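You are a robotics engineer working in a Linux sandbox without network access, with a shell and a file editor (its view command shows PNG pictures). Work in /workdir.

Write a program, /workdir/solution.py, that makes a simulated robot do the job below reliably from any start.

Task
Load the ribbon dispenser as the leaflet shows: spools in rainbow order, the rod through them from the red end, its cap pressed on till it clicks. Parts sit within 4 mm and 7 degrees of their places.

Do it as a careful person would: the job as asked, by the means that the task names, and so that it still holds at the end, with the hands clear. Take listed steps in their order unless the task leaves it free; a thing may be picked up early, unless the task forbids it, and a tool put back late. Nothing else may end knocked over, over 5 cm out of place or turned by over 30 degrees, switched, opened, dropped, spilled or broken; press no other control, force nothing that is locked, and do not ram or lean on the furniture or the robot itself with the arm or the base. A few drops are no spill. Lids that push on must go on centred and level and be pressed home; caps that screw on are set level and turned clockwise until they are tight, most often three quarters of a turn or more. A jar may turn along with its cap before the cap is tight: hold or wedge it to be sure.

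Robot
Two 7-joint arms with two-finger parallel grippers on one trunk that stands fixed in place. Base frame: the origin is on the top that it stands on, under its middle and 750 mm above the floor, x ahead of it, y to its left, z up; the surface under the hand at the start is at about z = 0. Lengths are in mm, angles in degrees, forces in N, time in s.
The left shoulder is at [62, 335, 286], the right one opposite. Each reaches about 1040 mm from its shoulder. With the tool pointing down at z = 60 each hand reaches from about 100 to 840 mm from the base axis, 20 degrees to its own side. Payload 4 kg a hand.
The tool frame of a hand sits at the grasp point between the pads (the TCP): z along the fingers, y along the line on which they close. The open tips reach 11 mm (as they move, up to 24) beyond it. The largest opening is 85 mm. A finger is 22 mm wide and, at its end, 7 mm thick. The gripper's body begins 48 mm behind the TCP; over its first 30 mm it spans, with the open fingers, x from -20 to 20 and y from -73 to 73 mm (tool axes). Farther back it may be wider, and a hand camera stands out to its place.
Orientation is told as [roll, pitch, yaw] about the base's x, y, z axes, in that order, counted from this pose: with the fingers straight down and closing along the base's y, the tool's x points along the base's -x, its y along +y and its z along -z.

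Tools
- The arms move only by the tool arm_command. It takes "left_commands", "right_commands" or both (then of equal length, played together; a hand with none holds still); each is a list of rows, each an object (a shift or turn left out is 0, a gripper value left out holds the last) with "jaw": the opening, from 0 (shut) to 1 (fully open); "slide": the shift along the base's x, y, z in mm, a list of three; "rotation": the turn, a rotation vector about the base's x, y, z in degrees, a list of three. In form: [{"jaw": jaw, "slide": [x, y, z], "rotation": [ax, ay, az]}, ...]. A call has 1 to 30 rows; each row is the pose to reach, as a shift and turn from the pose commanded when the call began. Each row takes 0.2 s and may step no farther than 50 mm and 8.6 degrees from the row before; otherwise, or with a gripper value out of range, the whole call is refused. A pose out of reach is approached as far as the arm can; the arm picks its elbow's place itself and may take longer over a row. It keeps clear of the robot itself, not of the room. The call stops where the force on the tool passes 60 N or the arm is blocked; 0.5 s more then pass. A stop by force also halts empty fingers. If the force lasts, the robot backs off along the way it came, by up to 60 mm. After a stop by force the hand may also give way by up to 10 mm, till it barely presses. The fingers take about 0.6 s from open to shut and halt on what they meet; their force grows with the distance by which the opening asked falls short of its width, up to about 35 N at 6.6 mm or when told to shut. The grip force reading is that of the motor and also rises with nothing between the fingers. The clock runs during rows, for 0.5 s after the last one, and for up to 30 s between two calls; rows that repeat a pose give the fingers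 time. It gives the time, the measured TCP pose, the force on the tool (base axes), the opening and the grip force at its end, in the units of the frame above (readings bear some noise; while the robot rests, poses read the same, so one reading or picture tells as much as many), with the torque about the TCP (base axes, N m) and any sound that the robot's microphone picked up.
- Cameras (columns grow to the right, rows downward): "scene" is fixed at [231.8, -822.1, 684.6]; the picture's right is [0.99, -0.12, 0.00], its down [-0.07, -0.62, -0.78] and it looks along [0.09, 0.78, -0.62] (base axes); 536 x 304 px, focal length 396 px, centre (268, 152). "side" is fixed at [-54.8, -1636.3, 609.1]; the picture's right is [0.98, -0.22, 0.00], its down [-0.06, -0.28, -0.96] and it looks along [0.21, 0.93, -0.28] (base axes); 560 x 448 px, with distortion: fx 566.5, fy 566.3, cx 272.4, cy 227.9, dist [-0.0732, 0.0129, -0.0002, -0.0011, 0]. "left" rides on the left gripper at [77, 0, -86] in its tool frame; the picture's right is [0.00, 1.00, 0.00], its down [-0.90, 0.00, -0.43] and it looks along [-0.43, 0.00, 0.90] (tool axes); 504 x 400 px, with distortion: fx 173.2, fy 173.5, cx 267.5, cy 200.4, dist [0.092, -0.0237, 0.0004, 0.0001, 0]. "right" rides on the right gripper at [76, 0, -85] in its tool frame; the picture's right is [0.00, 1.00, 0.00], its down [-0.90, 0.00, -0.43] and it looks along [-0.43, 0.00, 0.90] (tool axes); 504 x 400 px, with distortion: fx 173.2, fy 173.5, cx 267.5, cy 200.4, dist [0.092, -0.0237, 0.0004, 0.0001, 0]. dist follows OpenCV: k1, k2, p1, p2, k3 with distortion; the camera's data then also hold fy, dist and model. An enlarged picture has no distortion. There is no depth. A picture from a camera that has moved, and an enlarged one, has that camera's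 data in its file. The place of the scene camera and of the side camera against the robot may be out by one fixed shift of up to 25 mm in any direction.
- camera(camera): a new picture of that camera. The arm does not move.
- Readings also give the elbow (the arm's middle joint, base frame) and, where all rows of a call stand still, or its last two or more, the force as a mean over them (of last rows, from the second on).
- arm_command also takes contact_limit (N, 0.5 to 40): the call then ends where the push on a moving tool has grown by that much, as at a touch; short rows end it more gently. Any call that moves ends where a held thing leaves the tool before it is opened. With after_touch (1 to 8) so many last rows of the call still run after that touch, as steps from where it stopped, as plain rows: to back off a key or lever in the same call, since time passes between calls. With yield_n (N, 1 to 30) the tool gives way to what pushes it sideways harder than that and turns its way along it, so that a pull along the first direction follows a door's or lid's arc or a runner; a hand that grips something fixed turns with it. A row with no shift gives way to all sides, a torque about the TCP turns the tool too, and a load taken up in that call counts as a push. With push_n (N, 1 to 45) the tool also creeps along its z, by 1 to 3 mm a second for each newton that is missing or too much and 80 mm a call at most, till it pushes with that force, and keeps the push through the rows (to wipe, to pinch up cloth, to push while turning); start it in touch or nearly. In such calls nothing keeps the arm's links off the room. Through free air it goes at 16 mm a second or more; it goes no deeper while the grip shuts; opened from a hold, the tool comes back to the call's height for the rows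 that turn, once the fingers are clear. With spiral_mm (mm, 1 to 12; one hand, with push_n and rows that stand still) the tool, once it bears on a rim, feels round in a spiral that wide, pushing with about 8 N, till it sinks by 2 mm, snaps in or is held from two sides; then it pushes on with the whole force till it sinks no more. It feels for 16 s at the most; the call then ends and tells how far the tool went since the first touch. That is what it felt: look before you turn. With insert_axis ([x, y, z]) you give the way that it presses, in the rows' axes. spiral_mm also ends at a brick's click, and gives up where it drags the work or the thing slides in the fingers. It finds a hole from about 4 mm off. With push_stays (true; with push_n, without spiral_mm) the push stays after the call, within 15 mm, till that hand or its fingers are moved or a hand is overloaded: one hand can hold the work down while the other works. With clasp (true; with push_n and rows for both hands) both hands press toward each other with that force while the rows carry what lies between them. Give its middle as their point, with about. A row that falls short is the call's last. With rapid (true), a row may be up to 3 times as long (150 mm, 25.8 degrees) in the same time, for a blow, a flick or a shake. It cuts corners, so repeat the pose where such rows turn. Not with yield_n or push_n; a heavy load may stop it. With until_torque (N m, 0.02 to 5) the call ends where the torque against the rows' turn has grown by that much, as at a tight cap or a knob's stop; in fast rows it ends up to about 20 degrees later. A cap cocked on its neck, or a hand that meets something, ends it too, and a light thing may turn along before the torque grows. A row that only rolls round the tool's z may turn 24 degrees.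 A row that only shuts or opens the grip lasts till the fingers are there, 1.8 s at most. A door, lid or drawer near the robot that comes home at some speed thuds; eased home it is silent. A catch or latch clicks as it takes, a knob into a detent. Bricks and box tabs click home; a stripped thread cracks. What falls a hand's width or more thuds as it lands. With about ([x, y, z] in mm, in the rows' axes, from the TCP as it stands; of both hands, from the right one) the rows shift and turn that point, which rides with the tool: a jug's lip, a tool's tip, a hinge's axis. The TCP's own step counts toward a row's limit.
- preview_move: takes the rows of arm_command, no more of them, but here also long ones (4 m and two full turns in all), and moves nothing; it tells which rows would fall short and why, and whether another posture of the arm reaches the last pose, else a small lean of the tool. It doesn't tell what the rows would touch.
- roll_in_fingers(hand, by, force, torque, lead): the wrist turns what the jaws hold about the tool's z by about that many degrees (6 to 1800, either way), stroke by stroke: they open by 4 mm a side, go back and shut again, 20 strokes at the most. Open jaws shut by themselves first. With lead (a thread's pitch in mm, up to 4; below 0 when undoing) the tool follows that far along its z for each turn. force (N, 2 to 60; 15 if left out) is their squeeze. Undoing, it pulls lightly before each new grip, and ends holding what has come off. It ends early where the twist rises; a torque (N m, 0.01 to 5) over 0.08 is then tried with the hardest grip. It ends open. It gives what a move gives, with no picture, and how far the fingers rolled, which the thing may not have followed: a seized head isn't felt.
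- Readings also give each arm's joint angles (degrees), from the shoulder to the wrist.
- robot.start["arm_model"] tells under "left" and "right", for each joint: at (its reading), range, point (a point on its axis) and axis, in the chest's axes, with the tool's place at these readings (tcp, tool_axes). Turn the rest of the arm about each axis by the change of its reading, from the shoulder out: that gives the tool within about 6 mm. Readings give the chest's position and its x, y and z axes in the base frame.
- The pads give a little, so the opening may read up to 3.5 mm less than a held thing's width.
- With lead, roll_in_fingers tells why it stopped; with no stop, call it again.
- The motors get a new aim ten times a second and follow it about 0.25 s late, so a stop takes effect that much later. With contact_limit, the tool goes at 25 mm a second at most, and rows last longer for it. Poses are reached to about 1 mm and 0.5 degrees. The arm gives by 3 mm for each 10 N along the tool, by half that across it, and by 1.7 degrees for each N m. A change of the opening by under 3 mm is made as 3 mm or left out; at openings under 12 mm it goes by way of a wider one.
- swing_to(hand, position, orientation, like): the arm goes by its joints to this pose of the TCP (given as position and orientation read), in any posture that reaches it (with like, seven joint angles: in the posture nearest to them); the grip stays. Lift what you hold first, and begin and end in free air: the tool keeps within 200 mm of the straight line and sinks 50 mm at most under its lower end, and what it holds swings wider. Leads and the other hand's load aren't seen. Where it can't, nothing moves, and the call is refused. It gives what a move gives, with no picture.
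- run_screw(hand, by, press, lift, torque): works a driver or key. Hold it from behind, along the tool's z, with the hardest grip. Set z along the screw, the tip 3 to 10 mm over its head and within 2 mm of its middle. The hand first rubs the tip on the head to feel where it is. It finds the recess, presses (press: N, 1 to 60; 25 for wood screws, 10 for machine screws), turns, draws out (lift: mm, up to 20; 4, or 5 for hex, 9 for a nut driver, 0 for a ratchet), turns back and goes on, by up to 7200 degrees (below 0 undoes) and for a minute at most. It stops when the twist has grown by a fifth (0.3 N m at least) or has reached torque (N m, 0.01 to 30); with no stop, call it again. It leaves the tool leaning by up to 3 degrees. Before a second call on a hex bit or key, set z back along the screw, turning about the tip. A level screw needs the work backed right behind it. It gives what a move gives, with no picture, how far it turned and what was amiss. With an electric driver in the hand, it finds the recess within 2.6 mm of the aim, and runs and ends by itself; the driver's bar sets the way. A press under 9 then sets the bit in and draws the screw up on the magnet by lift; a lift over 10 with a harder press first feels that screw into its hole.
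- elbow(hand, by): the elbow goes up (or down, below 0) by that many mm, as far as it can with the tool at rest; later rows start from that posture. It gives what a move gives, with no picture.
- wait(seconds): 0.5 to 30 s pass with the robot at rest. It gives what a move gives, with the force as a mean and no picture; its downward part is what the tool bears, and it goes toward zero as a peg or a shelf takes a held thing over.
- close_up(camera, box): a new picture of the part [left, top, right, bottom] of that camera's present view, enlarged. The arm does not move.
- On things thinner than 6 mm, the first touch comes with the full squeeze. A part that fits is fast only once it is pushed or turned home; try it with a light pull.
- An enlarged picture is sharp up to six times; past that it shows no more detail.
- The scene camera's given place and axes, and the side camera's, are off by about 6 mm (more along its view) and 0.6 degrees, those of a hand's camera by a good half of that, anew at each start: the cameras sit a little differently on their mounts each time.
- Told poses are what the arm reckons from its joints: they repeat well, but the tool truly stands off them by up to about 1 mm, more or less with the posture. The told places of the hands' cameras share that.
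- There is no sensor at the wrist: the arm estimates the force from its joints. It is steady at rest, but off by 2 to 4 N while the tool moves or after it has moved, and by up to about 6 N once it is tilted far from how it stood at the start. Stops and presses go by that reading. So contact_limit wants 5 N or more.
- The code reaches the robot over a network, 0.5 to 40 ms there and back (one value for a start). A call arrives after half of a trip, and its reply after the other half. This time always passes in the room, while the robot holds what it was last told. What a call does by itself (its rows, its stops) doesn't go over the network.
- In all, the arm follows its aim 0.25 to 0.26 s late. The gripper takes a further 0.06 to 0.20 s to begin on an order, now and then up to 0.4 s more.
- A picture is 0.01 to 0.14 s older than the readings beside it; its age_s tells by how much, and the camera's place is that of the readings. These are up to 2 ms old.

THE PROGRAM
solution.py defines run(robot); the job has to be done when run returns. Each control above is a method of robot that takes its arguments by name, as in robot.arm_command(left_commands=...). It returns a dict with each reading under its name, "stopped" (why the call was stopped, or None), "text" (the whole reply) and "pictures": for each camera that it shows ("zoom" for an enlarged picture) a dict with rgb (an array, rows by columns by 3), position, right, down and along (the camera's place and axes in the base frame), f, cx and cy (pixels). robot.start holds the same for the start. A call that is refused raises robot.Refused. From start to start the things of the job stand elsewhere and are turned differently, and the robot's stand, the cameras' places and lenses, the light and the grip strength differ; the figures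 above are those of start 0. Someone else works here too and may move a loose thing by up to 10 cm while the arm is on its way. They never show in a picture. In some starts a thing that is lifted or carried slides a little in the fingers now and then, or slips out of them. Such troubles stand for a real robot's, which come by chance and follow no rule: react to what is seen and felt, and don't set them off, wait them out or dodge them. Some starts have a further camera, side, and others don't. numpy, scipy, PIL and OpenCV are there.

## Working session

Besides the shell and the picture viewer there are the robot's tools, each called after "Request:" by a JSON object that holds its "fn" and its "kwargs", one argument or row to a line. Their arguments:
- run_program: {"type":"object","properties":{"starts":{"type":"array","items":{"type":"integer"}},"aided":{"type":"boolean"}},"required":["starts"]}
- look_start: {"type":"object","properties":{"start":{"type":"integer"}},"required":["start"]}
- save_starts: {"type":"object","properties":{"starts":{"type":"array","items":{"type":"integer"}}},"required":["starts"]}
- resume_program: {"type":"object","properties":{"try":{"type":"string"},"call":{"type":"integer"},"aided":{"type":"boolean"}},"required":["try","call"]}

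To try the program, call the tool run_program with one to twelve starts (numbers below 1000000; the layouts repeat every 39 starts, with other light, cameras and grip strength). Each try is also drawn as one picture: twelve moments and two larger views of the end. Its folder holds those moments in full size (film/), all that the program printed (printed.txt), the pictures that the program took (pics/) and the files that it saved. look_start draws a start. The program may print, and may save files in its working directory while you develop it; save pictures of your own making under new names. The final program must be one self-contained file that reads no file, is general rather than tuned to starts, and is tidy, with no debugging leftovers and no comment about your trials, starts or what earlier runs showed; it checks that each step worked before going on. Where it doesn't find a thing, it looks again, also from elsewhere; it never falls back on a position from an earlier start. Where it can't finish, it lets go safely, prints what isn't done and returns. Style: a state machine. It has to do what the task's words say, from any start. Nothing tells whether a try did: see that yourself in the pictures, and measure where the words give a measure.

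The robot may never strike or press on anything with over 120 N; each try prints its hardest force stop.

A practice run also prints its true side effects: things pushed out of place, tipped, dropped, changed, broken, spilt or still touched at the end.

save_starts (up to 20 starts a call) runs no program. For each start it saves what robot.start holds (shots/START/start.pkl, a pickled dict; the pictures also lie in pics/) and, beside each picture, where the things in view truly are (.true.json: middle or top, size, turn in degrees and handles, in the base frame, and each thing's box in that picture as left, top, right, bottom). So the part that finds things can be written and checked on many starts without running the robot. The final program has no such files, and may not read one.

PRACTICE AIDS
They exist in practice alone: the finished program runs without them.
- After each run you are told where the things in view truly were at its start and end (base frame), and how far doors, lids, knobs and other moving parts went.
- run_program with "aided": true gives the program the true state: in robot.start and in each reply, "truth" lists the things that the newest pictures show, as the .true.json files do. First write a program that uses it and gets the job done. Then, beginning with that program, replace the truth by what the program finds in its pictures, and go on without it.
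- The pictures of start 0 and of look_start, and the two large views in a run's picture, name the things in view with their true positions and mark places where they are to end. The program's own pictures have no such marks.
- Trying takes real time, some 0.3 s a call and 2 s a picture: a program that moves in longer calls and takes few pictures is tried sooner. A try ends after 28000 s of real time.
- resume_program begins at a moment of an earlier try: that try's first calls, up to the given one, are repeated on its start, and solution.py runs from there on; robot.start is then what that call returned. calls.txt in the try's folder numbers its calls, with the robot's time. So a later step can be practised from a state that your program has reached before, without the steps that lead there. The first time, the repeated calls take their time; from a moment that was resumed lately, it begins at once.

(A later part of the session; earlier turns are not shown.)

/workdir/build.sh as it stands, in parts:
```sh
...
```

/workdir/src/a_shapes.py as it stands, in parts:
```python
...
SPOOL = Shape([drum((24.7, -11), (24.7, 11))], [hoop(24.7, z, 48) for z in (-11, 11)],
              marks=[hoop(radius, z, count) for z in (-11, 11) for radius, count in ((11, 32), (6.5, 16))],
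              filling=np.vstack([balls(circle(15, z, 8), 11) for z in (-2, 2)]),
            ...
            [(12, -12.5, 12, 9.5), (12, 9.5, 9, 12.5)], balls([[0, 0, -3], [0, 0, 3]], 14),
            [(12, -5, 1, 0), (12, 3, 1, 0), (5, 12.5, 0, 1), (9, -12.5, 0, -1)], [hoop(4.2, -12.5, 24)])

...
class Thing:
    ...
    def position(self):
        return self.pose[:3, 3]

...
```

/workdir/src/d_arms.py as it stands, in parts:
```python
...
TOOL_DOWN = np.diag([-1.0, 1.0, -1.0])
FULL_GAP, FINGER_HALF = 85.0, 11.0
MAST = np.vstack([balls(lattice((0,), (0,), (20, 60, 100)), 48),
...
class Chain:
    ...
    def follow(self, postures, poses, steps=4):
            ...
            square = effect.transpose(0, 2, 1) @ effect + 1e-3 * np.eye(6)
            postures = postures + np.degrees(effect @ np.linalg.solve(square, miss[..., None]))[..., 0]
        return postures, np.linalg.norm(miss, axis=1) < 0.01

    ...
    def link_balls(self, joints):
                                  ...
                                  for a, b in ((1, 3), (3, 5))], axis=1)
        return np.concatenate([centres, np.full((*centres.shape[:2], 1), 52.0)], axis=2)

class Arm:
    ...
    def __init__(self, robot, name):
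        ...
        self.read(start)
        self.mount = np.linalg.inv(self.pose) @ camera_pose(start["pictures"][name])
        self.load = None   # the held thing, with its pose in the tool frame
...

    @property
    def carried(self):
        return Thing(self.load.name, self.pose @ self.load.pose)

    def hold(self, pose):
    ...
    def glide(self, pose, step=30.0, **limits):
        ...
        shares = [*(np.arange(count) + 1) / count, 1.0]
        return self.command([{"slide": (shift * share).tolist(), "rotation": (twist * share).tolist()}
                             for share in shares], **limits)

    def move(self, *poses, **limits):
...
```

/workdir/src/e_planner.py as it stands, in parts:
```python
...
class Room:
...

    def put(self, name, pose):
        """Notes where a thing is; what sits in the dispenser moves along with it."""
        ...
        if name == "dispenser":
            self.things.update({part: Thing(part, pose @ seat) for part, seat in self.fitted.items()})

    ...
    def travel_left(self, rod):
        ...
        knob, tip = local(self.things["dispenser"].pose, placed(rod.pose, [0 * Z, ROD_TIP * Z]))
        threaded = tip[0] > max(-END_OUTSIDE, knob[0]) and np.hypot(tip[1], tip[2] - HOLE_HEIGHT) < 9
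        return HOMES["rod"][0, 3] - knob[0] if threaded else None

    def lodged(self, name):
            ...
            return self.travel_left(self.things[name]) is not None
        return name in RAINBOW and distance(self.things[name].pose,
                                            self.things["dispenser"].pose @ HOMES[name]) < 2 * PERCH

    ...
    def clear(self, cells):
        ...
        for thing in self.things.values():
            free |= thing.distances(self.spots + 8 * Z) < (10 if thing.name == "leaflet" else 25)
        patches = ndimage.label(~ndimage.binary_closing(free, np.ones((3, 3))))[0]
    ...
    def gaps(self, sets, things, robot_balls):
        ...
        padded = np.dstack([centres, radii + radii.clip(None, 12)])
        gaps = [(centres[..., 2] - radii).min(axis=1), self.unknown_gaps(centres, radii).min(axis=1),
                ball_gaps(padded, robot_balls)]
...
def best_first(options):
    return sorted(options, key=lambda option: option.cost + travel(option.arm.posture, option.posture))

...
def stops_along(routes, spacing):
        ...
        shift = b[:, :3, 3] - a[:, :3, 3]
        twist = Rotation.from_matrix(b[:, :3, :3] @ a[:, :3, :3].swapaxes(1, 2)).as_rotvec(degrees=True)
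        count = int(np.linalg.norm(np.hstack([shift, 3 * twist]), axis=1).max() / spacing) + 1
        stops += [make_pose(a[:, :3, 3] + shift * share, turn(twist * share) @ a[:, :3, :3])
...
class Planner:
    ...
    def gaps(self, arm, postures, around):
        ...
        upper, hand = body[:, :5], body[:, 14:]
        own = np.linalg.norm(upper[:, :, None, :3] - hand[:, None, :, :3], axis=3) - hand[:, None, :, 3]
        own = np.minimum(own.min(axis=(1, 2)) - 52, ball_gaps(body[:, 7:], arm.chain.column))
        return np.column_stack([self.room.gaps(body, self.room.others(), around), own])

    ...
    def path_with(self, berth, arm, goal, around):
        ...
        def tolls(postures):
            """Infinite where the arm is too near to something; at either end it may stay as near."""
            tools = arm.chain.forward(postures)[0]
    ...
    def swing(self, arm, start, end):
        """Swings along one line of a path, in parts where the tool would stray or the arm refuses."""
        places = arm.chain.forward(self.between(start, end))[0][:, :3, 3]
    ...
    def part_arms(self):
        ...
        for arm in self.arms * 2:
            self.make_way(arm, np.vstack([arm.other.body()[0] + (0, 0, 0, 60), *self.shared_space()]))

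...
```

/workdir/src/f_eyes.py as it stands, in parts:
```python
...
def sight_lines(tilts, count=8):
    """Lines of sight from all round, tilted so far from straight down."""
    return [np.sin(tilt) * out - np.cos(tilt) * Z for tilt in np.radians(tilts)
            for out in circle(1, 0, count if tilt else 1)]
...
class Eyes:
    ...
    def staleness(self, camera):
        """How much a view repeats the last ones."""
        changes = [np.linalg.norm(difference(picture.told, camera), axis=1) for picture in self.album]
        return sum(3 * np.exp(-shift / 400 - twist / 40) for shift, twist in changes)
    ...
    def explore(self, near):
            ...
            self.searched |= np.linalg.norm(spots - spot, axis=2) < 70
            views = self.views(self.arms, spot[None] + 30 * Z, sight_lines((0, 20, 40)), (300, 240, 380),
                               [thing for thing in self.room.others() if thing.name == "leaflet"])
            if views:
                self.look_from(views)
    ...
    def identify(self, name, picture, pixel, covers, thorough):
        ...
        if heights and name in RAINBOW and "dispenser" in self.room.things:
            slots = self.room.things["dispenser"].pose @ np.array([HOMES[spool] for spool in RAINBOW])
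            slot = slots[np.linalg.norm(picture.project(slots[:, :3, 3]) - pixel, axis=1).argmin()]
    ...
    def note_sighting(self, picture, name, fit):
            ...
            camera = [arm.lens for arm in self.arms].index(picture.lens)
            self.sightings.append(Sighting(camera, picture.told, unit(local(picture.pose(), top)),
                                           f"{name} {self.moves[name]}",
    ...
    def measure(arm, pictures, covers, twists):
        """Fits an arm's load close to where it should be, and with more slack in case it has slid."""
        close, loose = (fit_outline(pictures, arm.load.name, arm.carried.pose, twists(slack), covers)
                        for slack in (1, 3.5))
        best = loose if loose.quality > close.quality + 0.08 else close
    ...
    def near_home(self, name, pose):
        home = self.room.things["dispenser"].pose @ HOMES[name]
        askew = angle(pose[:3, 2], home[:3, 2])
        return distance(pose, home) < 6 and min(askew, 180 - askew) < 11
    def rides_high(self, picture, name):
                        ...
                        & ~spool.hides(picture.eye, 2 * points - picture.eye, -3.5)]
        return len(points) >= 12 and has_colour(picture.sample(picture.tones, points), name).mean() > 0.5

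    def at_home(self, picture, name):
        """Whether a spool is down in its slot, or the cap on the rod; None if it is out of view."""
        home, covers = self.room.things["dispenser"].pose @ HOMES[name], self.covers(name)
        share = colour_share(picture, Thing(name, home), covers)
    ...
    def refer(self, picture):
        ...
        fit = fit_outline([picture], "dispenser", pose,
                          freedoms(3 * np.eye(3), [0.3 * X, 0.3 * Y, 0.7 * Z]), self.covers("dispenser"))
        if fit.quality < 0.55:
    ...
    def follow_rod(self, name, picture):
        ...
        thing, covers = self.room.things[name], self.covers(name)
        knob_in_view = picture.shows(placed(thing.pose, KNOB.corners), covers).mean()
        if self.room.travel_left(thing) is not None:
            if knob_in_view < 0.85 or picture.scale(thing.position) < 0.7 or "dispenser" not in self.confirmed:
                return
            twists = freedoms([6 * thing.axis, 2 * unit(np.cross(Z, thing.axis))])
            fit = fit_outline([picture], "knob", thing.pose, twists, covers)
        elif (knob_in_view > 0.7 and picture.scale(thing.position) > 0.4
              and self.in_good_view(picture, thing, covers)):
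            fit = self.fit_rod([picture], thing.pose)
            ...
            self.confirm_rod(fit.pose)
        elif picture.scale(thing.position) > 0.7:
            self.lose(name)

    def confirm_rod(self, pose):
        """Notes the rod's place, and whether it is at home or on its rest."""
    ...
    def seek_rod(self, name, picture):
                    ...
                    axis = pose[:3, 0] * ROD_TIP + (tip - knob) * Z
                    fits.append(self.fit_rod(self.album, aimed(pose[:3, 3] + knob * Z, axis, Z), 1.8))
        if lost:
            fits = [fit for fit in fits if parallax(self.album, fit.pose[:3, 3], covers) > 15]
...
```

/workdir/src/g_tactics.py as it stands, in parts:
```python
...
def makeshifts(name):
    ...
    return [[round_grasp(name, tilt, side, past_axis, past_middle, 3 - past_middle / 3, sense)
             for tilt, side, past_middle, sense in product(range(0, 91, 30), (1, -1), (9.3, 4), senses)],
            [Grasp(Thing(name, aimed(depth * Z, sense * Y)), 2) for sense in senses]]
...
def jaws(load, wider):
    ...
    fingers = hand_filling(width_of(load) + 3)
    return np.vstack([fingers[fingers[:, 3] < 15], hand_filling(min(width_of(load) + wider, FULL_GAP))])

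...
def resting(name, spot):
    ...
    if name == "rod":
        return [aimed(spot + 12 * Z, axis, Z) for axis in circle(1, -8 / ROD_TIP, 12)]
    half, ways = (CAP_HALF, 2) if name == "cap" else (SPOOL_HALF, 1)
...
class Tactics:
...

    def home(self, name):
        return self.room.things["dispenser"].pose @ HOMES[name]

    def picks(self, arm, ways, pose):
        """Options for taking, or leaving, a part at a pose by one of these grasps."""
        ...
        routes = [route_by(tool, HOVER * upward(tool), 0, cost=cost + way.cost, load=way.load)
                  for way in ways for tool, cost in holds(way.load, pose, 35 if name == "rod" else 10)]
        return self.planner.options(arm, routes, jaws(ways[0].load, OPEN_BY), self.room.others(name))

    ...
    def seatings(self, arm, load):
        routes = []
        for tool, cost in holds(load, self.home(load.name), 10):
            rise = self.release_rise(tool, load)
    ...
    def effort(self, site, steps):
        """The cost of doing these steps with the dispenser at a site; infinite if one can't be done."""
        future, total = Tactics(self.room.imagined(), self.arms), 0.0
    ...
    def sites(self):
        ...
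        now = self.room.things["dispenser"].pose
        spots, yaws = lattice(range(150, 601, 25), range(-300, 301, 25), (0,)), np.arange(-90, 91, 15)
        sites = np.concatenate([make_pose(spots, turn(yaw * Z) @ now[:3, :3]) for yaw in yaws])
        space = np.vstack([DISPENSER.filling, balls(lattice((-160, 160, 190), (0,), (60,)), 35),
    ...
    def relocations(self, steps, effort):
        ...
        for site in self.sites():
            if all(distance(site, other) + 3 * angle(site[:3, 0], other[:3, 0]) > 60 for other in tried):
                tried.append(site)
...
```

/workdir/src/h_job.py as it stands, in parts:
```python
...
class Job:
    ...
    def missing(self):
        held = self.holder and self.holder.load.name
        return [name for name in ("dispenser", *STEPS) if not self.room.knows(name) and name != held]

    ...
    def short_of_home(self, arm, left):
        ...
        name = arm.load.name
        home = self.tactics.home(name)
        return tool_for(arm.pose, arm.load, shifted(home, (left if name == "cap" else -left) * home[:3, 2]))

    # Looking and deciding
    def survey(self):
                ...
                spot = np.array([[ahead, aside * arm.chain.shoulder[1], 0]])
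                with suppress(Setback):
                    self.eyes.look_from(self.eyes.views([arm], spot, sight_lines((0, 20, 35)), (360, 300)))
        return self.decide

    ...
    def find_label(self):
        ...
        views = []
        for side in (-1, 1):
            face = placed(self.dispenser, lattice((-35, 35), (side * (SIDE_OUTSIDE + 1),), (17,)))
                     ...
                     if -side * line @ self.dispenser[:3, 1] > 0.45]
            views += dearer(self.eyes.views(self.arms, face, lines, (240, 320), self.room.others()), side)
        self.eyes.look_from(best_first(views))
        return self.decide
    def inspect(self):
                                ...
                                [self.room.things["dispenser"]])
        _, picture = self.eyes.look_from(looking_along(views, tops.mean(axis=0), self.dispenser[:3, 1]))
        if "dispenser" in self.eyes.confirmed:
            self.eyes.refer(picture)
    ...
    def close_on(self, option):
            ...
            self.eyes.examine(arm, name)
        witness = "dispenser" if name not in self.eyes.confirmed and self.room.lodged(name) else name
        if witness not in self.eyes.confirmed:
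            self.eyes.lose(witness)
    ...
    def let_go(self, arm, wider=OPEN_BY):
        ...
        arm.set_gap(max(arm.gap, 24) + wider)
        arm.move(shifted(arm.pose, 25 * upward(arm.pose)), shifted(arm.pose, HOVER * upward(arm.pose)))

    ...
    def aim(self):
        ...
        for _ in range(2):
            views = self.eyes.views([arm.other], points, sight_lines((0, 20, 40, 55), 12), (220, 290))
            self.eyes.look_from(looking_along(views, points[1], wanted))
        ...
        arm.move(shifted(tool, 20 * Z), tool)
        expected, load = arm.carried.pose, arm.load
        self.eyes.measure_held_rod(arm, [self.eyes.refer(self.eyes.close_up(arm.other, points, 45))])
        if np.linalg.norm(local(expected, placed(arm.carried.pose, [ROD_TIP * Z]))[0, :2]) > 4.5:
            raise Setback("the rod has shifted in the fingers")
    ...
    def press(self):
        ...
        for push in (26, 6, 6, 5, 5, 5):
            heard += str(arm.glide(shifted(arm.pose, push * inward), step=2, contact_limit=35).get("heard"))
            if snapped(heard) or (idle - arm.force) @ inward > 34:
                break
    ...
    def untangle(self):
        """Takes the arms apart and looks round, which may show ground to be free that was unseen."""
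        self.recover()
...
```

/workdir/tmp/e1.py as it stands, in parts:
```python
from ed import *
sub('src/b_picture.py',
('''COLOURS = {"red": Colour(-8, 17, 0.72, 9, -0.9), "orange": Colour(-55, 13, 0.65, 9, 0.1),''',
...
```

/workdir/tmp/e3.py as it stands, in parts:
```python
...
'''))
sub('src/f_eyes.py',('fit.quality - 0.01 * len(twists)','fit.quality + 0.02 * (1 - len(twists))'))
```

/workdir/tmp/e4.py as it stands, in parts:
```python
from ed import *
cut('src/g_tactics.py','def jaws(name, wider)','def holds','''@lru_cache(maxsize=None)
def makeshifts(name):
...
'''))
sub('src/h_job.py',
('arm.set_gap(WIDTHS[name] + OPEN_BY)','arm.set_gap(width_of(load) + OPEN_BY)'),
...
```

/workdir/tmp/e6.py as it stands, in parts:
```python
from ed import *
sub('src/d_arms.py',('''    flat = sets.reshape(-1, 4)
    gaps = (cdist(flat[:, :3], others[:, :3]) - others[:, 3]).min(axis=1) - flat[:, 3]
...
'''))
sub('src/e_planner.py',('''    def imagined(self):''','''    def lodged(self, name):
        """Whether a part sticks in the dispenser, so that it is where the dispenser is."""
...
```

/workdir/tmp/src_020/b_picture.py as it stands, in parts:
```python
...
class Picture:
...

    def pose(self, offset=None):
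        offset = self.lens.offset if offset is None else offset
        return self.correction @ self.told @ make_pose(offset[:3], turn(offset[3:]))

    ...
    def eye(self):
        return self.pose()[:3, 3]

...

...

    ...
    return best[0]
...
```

```bash
cd /workdir && cat >> ed.py <<'E'
def wrap(*items):
    """('e35','text'): breaks that line before the text, aligned with the innermost open bracket"""
    import glob,re
    for key,text in sorted(items,key=lambda i:(i[0][0],-int(i[0][1:]))):
        p=glob.glob(f'/workdir/src/{key[0]}_*.py')[0]; L=open(p).read().split('\n'); i=int(key[1:])-1; l=L[i]
        assert l.count(text)==1,(key,text,l); k=l.index(text); st=[]
        for j,c in enumerate(l[:k]):
            if c in'([{': st.append(j+1)
            elif c in')]}' and st: st.pop()
        ind=st[-1] if st else len(l)-len(l.lstrip())
        L[i:i+1]=[l[:k].rstrip(),' '*ind+l[k:]]; open(p,'w').write('\n'.join(L))
E
cat > tmp/e.py <<'E'
from ed import *
wrap(('a164','for radius, count'),('a175','[hoop(4.2'),('b193','points - thing'),('b218','np.repeat(best'),('c141','for axis in'),
('e35','for part, seat'),('e100','self.unknown_gaps'),('e133','key=lambda'),('e337','if thing.name =='),('e342','*self.shared_space'),
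('f91','for picture in'),('f322','self.covers("dis'),('f352','for picture in'),('f373','covers)'),
('g59','for tilt in'),('g63','(9.3, 4), senses'),('g75','hand_filling(min'),('g107','for side in'),('g133','for tool, cost'),('g134','self.room.others(name)'),('g214','self.room.others()'),
('g297','for other in'),('h50','if not self.room.knows'),('h201','shifted(arm.pose, HOVER'),('h325','(220, 290)'))
sub('src/b_picture.py',('''    def pose(self, offset=None):
        offset = self.lens.offset if offset is None else offset
''','''    @property
    def pose(self):
        offset = self.lens.offset
'''),('self.pose()[:3, 3]','self.pose[:3, 3]'),('def project(self, points, offset=None)','def project(self, points)'),('self.pose(offset)','self.pose'),
('self.pose()[:3, :3].T','self.pose[:3, :3].T'),('local(self.pose(), point)','local(self.pose, point)'))
sub('src/d_arms.py',('''            postures = postures + np.degrees(effect @ np.linalg.solve(square, miss[..., None]))[..., 0]
''','''            change = effect @ np.linalg.solve(square, miss[..., None])
            postures = postures + np.degrees(change[..., 0])
'''),('''        return self.command([{"slide": (shift * share).tolist(), "rotation": (twist * share).tolist()}
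                             for share in shares], **limits)
''','''        rows = [{"slide": (shift * share).tolist(), "rotation": (twist * share).tolist()}
                for share in shares]
        return self.command(rows, **limits)
'''))
sub('src/e_planner.py',('''        threaded = tip[0] > max(-END_OUTSIDE, knob[0]) and np.hypot(tip[1], tip[2] - HOLE_HEIGHT) < 9
''','''        in_line = np.hypot(tip[1], tip[2] - HOLE_HEIGHT) < 9
        threaded = in_line and tip[0] > max(-END_OUTSIDE, knob[0])
'''),('''        twist = Rotation.from_matrix(b[:, :3, :3] @ a[:, :3, :3].swapaxes(1, 2)).as_rotvec(degrees=True)
''','''        rotation = Rotation.from_matrix(b[:, :3, :3] @ a[:, :3, :3].swapaxes(1, 2))
        twist = rotation.as_rotvec(degrees=True)
'''),('''        own = np.linalg.norm(upper[:, :, None, :3] - hand[:, None, :, :3], axis=3) - hand[:, None, :, 3]
        own = np.minimum(own.min(axis=(1, 2)) - 52, ball_gaps(body[:, 7:], arm.chain.column))
''','''        apart = np.linalg.norm(upper[:, :, None, :3] - hand[:, None, :, :3], axis=3)
        own = (apart - hand[:, None, :, 3] - LINK_RADIUS).min(axis=(1, 2))
        own = np.minimum(own, ball_gaps(body[:, 7:], arm.chain.column))
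'''),('Infinite where the arm is too near to something; at either end it may stay as near.','Infinite where the arm is too near to something, and nearer than at the ends.'),
('Swings along one line of a path, in parts where the tool would stray or the arm refuses.','Swings along one line of a path; in parts, if the tool would stray or the arm refuses.'))
sub('src/d_arms.py',('FULL_GAP, FINGER_HALF = 85.0, 11.0','FULL_GAP, FINGER_HALF, LINK_RADIUS = 85.0, 11.0, 52.0'),('1), 52.0)]','1), LINK_RADIUS)]'))
sub('src/f_eyes.py',('picture.pose()','picture.pose'),('''            views = self.views(self.arms, spot[None] + 30 * Z, sight_lines((0, 20, 40)), (300, 240, 380),
                               [thing for thing in self.room.others() if thing.name == "leaflet"])
''','''            leaflet = [thing for thing in self.room.others() if thing.name == "leaflet"]
            views = self.views(self.arms, spot[None] + 30 * Z, sight_lines((0, 20, 40)),
                               (300, 240, 380), leaflet)
'''),('''self.room.things["dispenser"].pose @ np.array([HOMES[spool] for spool in RAINBOW])''','''np.array([self.room.home(spool) for spool in RAINBOW])'''),
("Fits an arm's load close to where it should be, and with more slack in case it has slid.","Fits an arm's load where it should be, and with more slack in case it has slid."),
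('''        close, loose = (fit_outline(pictures, arm.load.name, arm.carried.pose, twists(slack), covers)
''','''        load = arm.carried
        close, loose = (fit_outline(pictures, load.name, load.pose, twists(slack), covers)
'''),('''        return len(points) >= 12 and has_colour(picture.sample(picture.tones, points), name).mean() > 0.5
''','''        coloured = has_colour(picture.sample(picture.tones, points), name)
        return len(points) >= 12 and coloured.mean() > 0.5
'''),('''            if knob_in_view < 0.85 or picture.scale(thing.position) < 0.7 or "dispenser" not in self.confirmed:
''','''            if knob_in_view < 0.85 or scale < 0.7 or "dispenser" not in self.confirmed:
'''),('''        elif (knob_in_view > 0.7 and picture.scale(thing.position) > 0.4
              and self.in_good_view(picture, thing, covers)):''','''        elif knob_in_view > 0.7 and scale > 0.4 and self.in_good_view(picture, thing, covers):'''),
('''        elif picture.scale(thing.position) > 0.7:
            self.lose(name)

    def confirm_rod''','''        elif scale > 0.7:
            self.lose(name)

    def confirm_rod'''),
('''KNOB.corners), covers).mean()
''','''KNOB.corners), covers).mean()
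        scale = picture.scale(thing.position)
'''),('''                    fits.append(self.fit_rod(self.album, aimed(pose[:3, 3] + knob * Z, axis, Z), 1.8))
''','''                    guess = aimed(pose[:3, 3] + knob * Z, axis, Z)
                    fits.append(self.fit_rod(self.album, guess, 1.8))
'''),('''        home = self.room.things["dispenser"].pose @ HOMES[name]
        askew''','''        home = self.room.home(name)
        askew'''),('self.room.things["dispenser"].pose @ HOMES[name], self.covers','self.room.home(name), self.covers'),
('''            home = self.room.things["dispenser"].pose @ HOMES[name]
''','''            home = self.room.home(name)
'''))
sub('src/e_planner.py',('''    def put(self, name, pose):''','''    def home(self, name):
        return self.things["dispenser"].pose @ HOMES[name]

    def put(self, name, pose):'''),('''distance(self.things[name].pose,
                                            self.things["dispenser"].pose @ HOMES[name]) < 2 * PERCH''','distance(self.things[name].pose, self.home(name)) < 2 * PERCH'))
sub('src/g_tactics.py',('''    def home(self, name):
        return self.room.things["dispenser"].pose @ HOMES[name]

''',''),("The cost of doing these steps with the dispenser at a site; infinite if one can't be done.","The cost of these steps with the dispenser at a site; infinite if one can't be done."),
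('''        spots, yaws = lattice(range(150, 601, 25), range(-300, 301, 25), (0,)), np.arange(-90, 91, 15)
''','''        spots = lattice(range(150, 601, 25), range(-300, 301, 25), (0,))
        yaws = np.arange(-90, 91, 15)
'''))
import re
for p,a in (('src/g_tactics.py','self.home('),('src/h_job.py','self.tactics.home(')):
    s=open(p).read(); open(p,'w').write(s.replace(a,'self.room.home('))
sub('src/h_job.py',('''        return tool_for(arm.pose, arm.load, shifted(home, (left if name == "cap" else -left) * home[:3, 2]))
''','''        back = home[:3, 2] if name == "cap" else -home[:3, 2]
        return tool_for(arm.pose, arm.load, shifted(home, left * back))
'''),('''                with suppress(Setback):
                    self.eyes.look_from(self.eyes.views([arm], spot, sight_lines((0, 20, 35)), (360, 300)))
''','''                views = self.eyes.views([arm], spot, sight_lines((0, 20, 35)), (360, 300))
                with suppress(Setback):
                    self.eyes.look_from(views)
'''),('''            views += dearer(self.eyes.views(self.arms, face, lines, (240, 320), self.room.others()), side)
''','''            clear = self.eyes.views(self.arms, face, lines, (240, 320), self.room.others())
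            views += dearer(clear, side)
'''),('''        _, picture = self.eyes.look_from(looking_along(views, tops.mean(axis=0), self.dispenser[:3, 1]))
''','''        views = looking_along(views, tops.mean(axis=0), self.dispenser[:3, 1])
        _, picture = self.eyes.look_from(views)
'''),('''        witness = "dispenser" if name not in self.eyes.confirmed and self.room.lodged(name) else name
''','''        hidden = name not in self.eyes.confirmed and self.room.lodged(name)
        witness = "dispenser" if hidden else name
'''),('''        self.eyes.measure_held_rod(arm, [self.eyes.refer(self.eyes.close_up(arm.other, points, 45))])
''','''        picture = self.eyes.close_up(arm.other, points, 45)
        self.eyes.measure_held_rod(arm, [self.eyes.refer(picture)])
'''),('''            heard += str(arm.glide(shifted(arm.pose, push * inward), step=2, contact_limit=35).get("heard"))
''','''            reply = arm.glide(shifted(arm.pose, push * inward), step=2, contact_limit=35)
            heard += str(reply.get("heard"))
'''),("Takes the arms apart and looks round, which may show ground to be free that was unseen.","Takes the arms apart and looks round, which may show more of the ground to be free."))
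E
./py tmp/e.py && awk 'length>100{print substr(FILENAME,5,1) FNR": "$0}' src/*.py; grep -n "tactics.home\|\.pose()" *.py | grep -v "^solution\|^[atf][0-9]" | cut -c1-120; ./build.sh; ./py tmp/unused.py; ./py sim.py 3 11 | cut -c1-200
```

```text
2559 solution.py
once: []
seek_dispenser ['_picture']
Counter({100: 15})
3 t=362 cpu=43 relocate:rod [right 90] [left 135] | 
11 t=344 cpu=22 relocate:rod [right 90] [left 120] | 
```

```bash
cd /workdir && cp -r src tmp/src_023 && ./build.sh devtools.py x_log.py
```

```text
2653 solution.py
```

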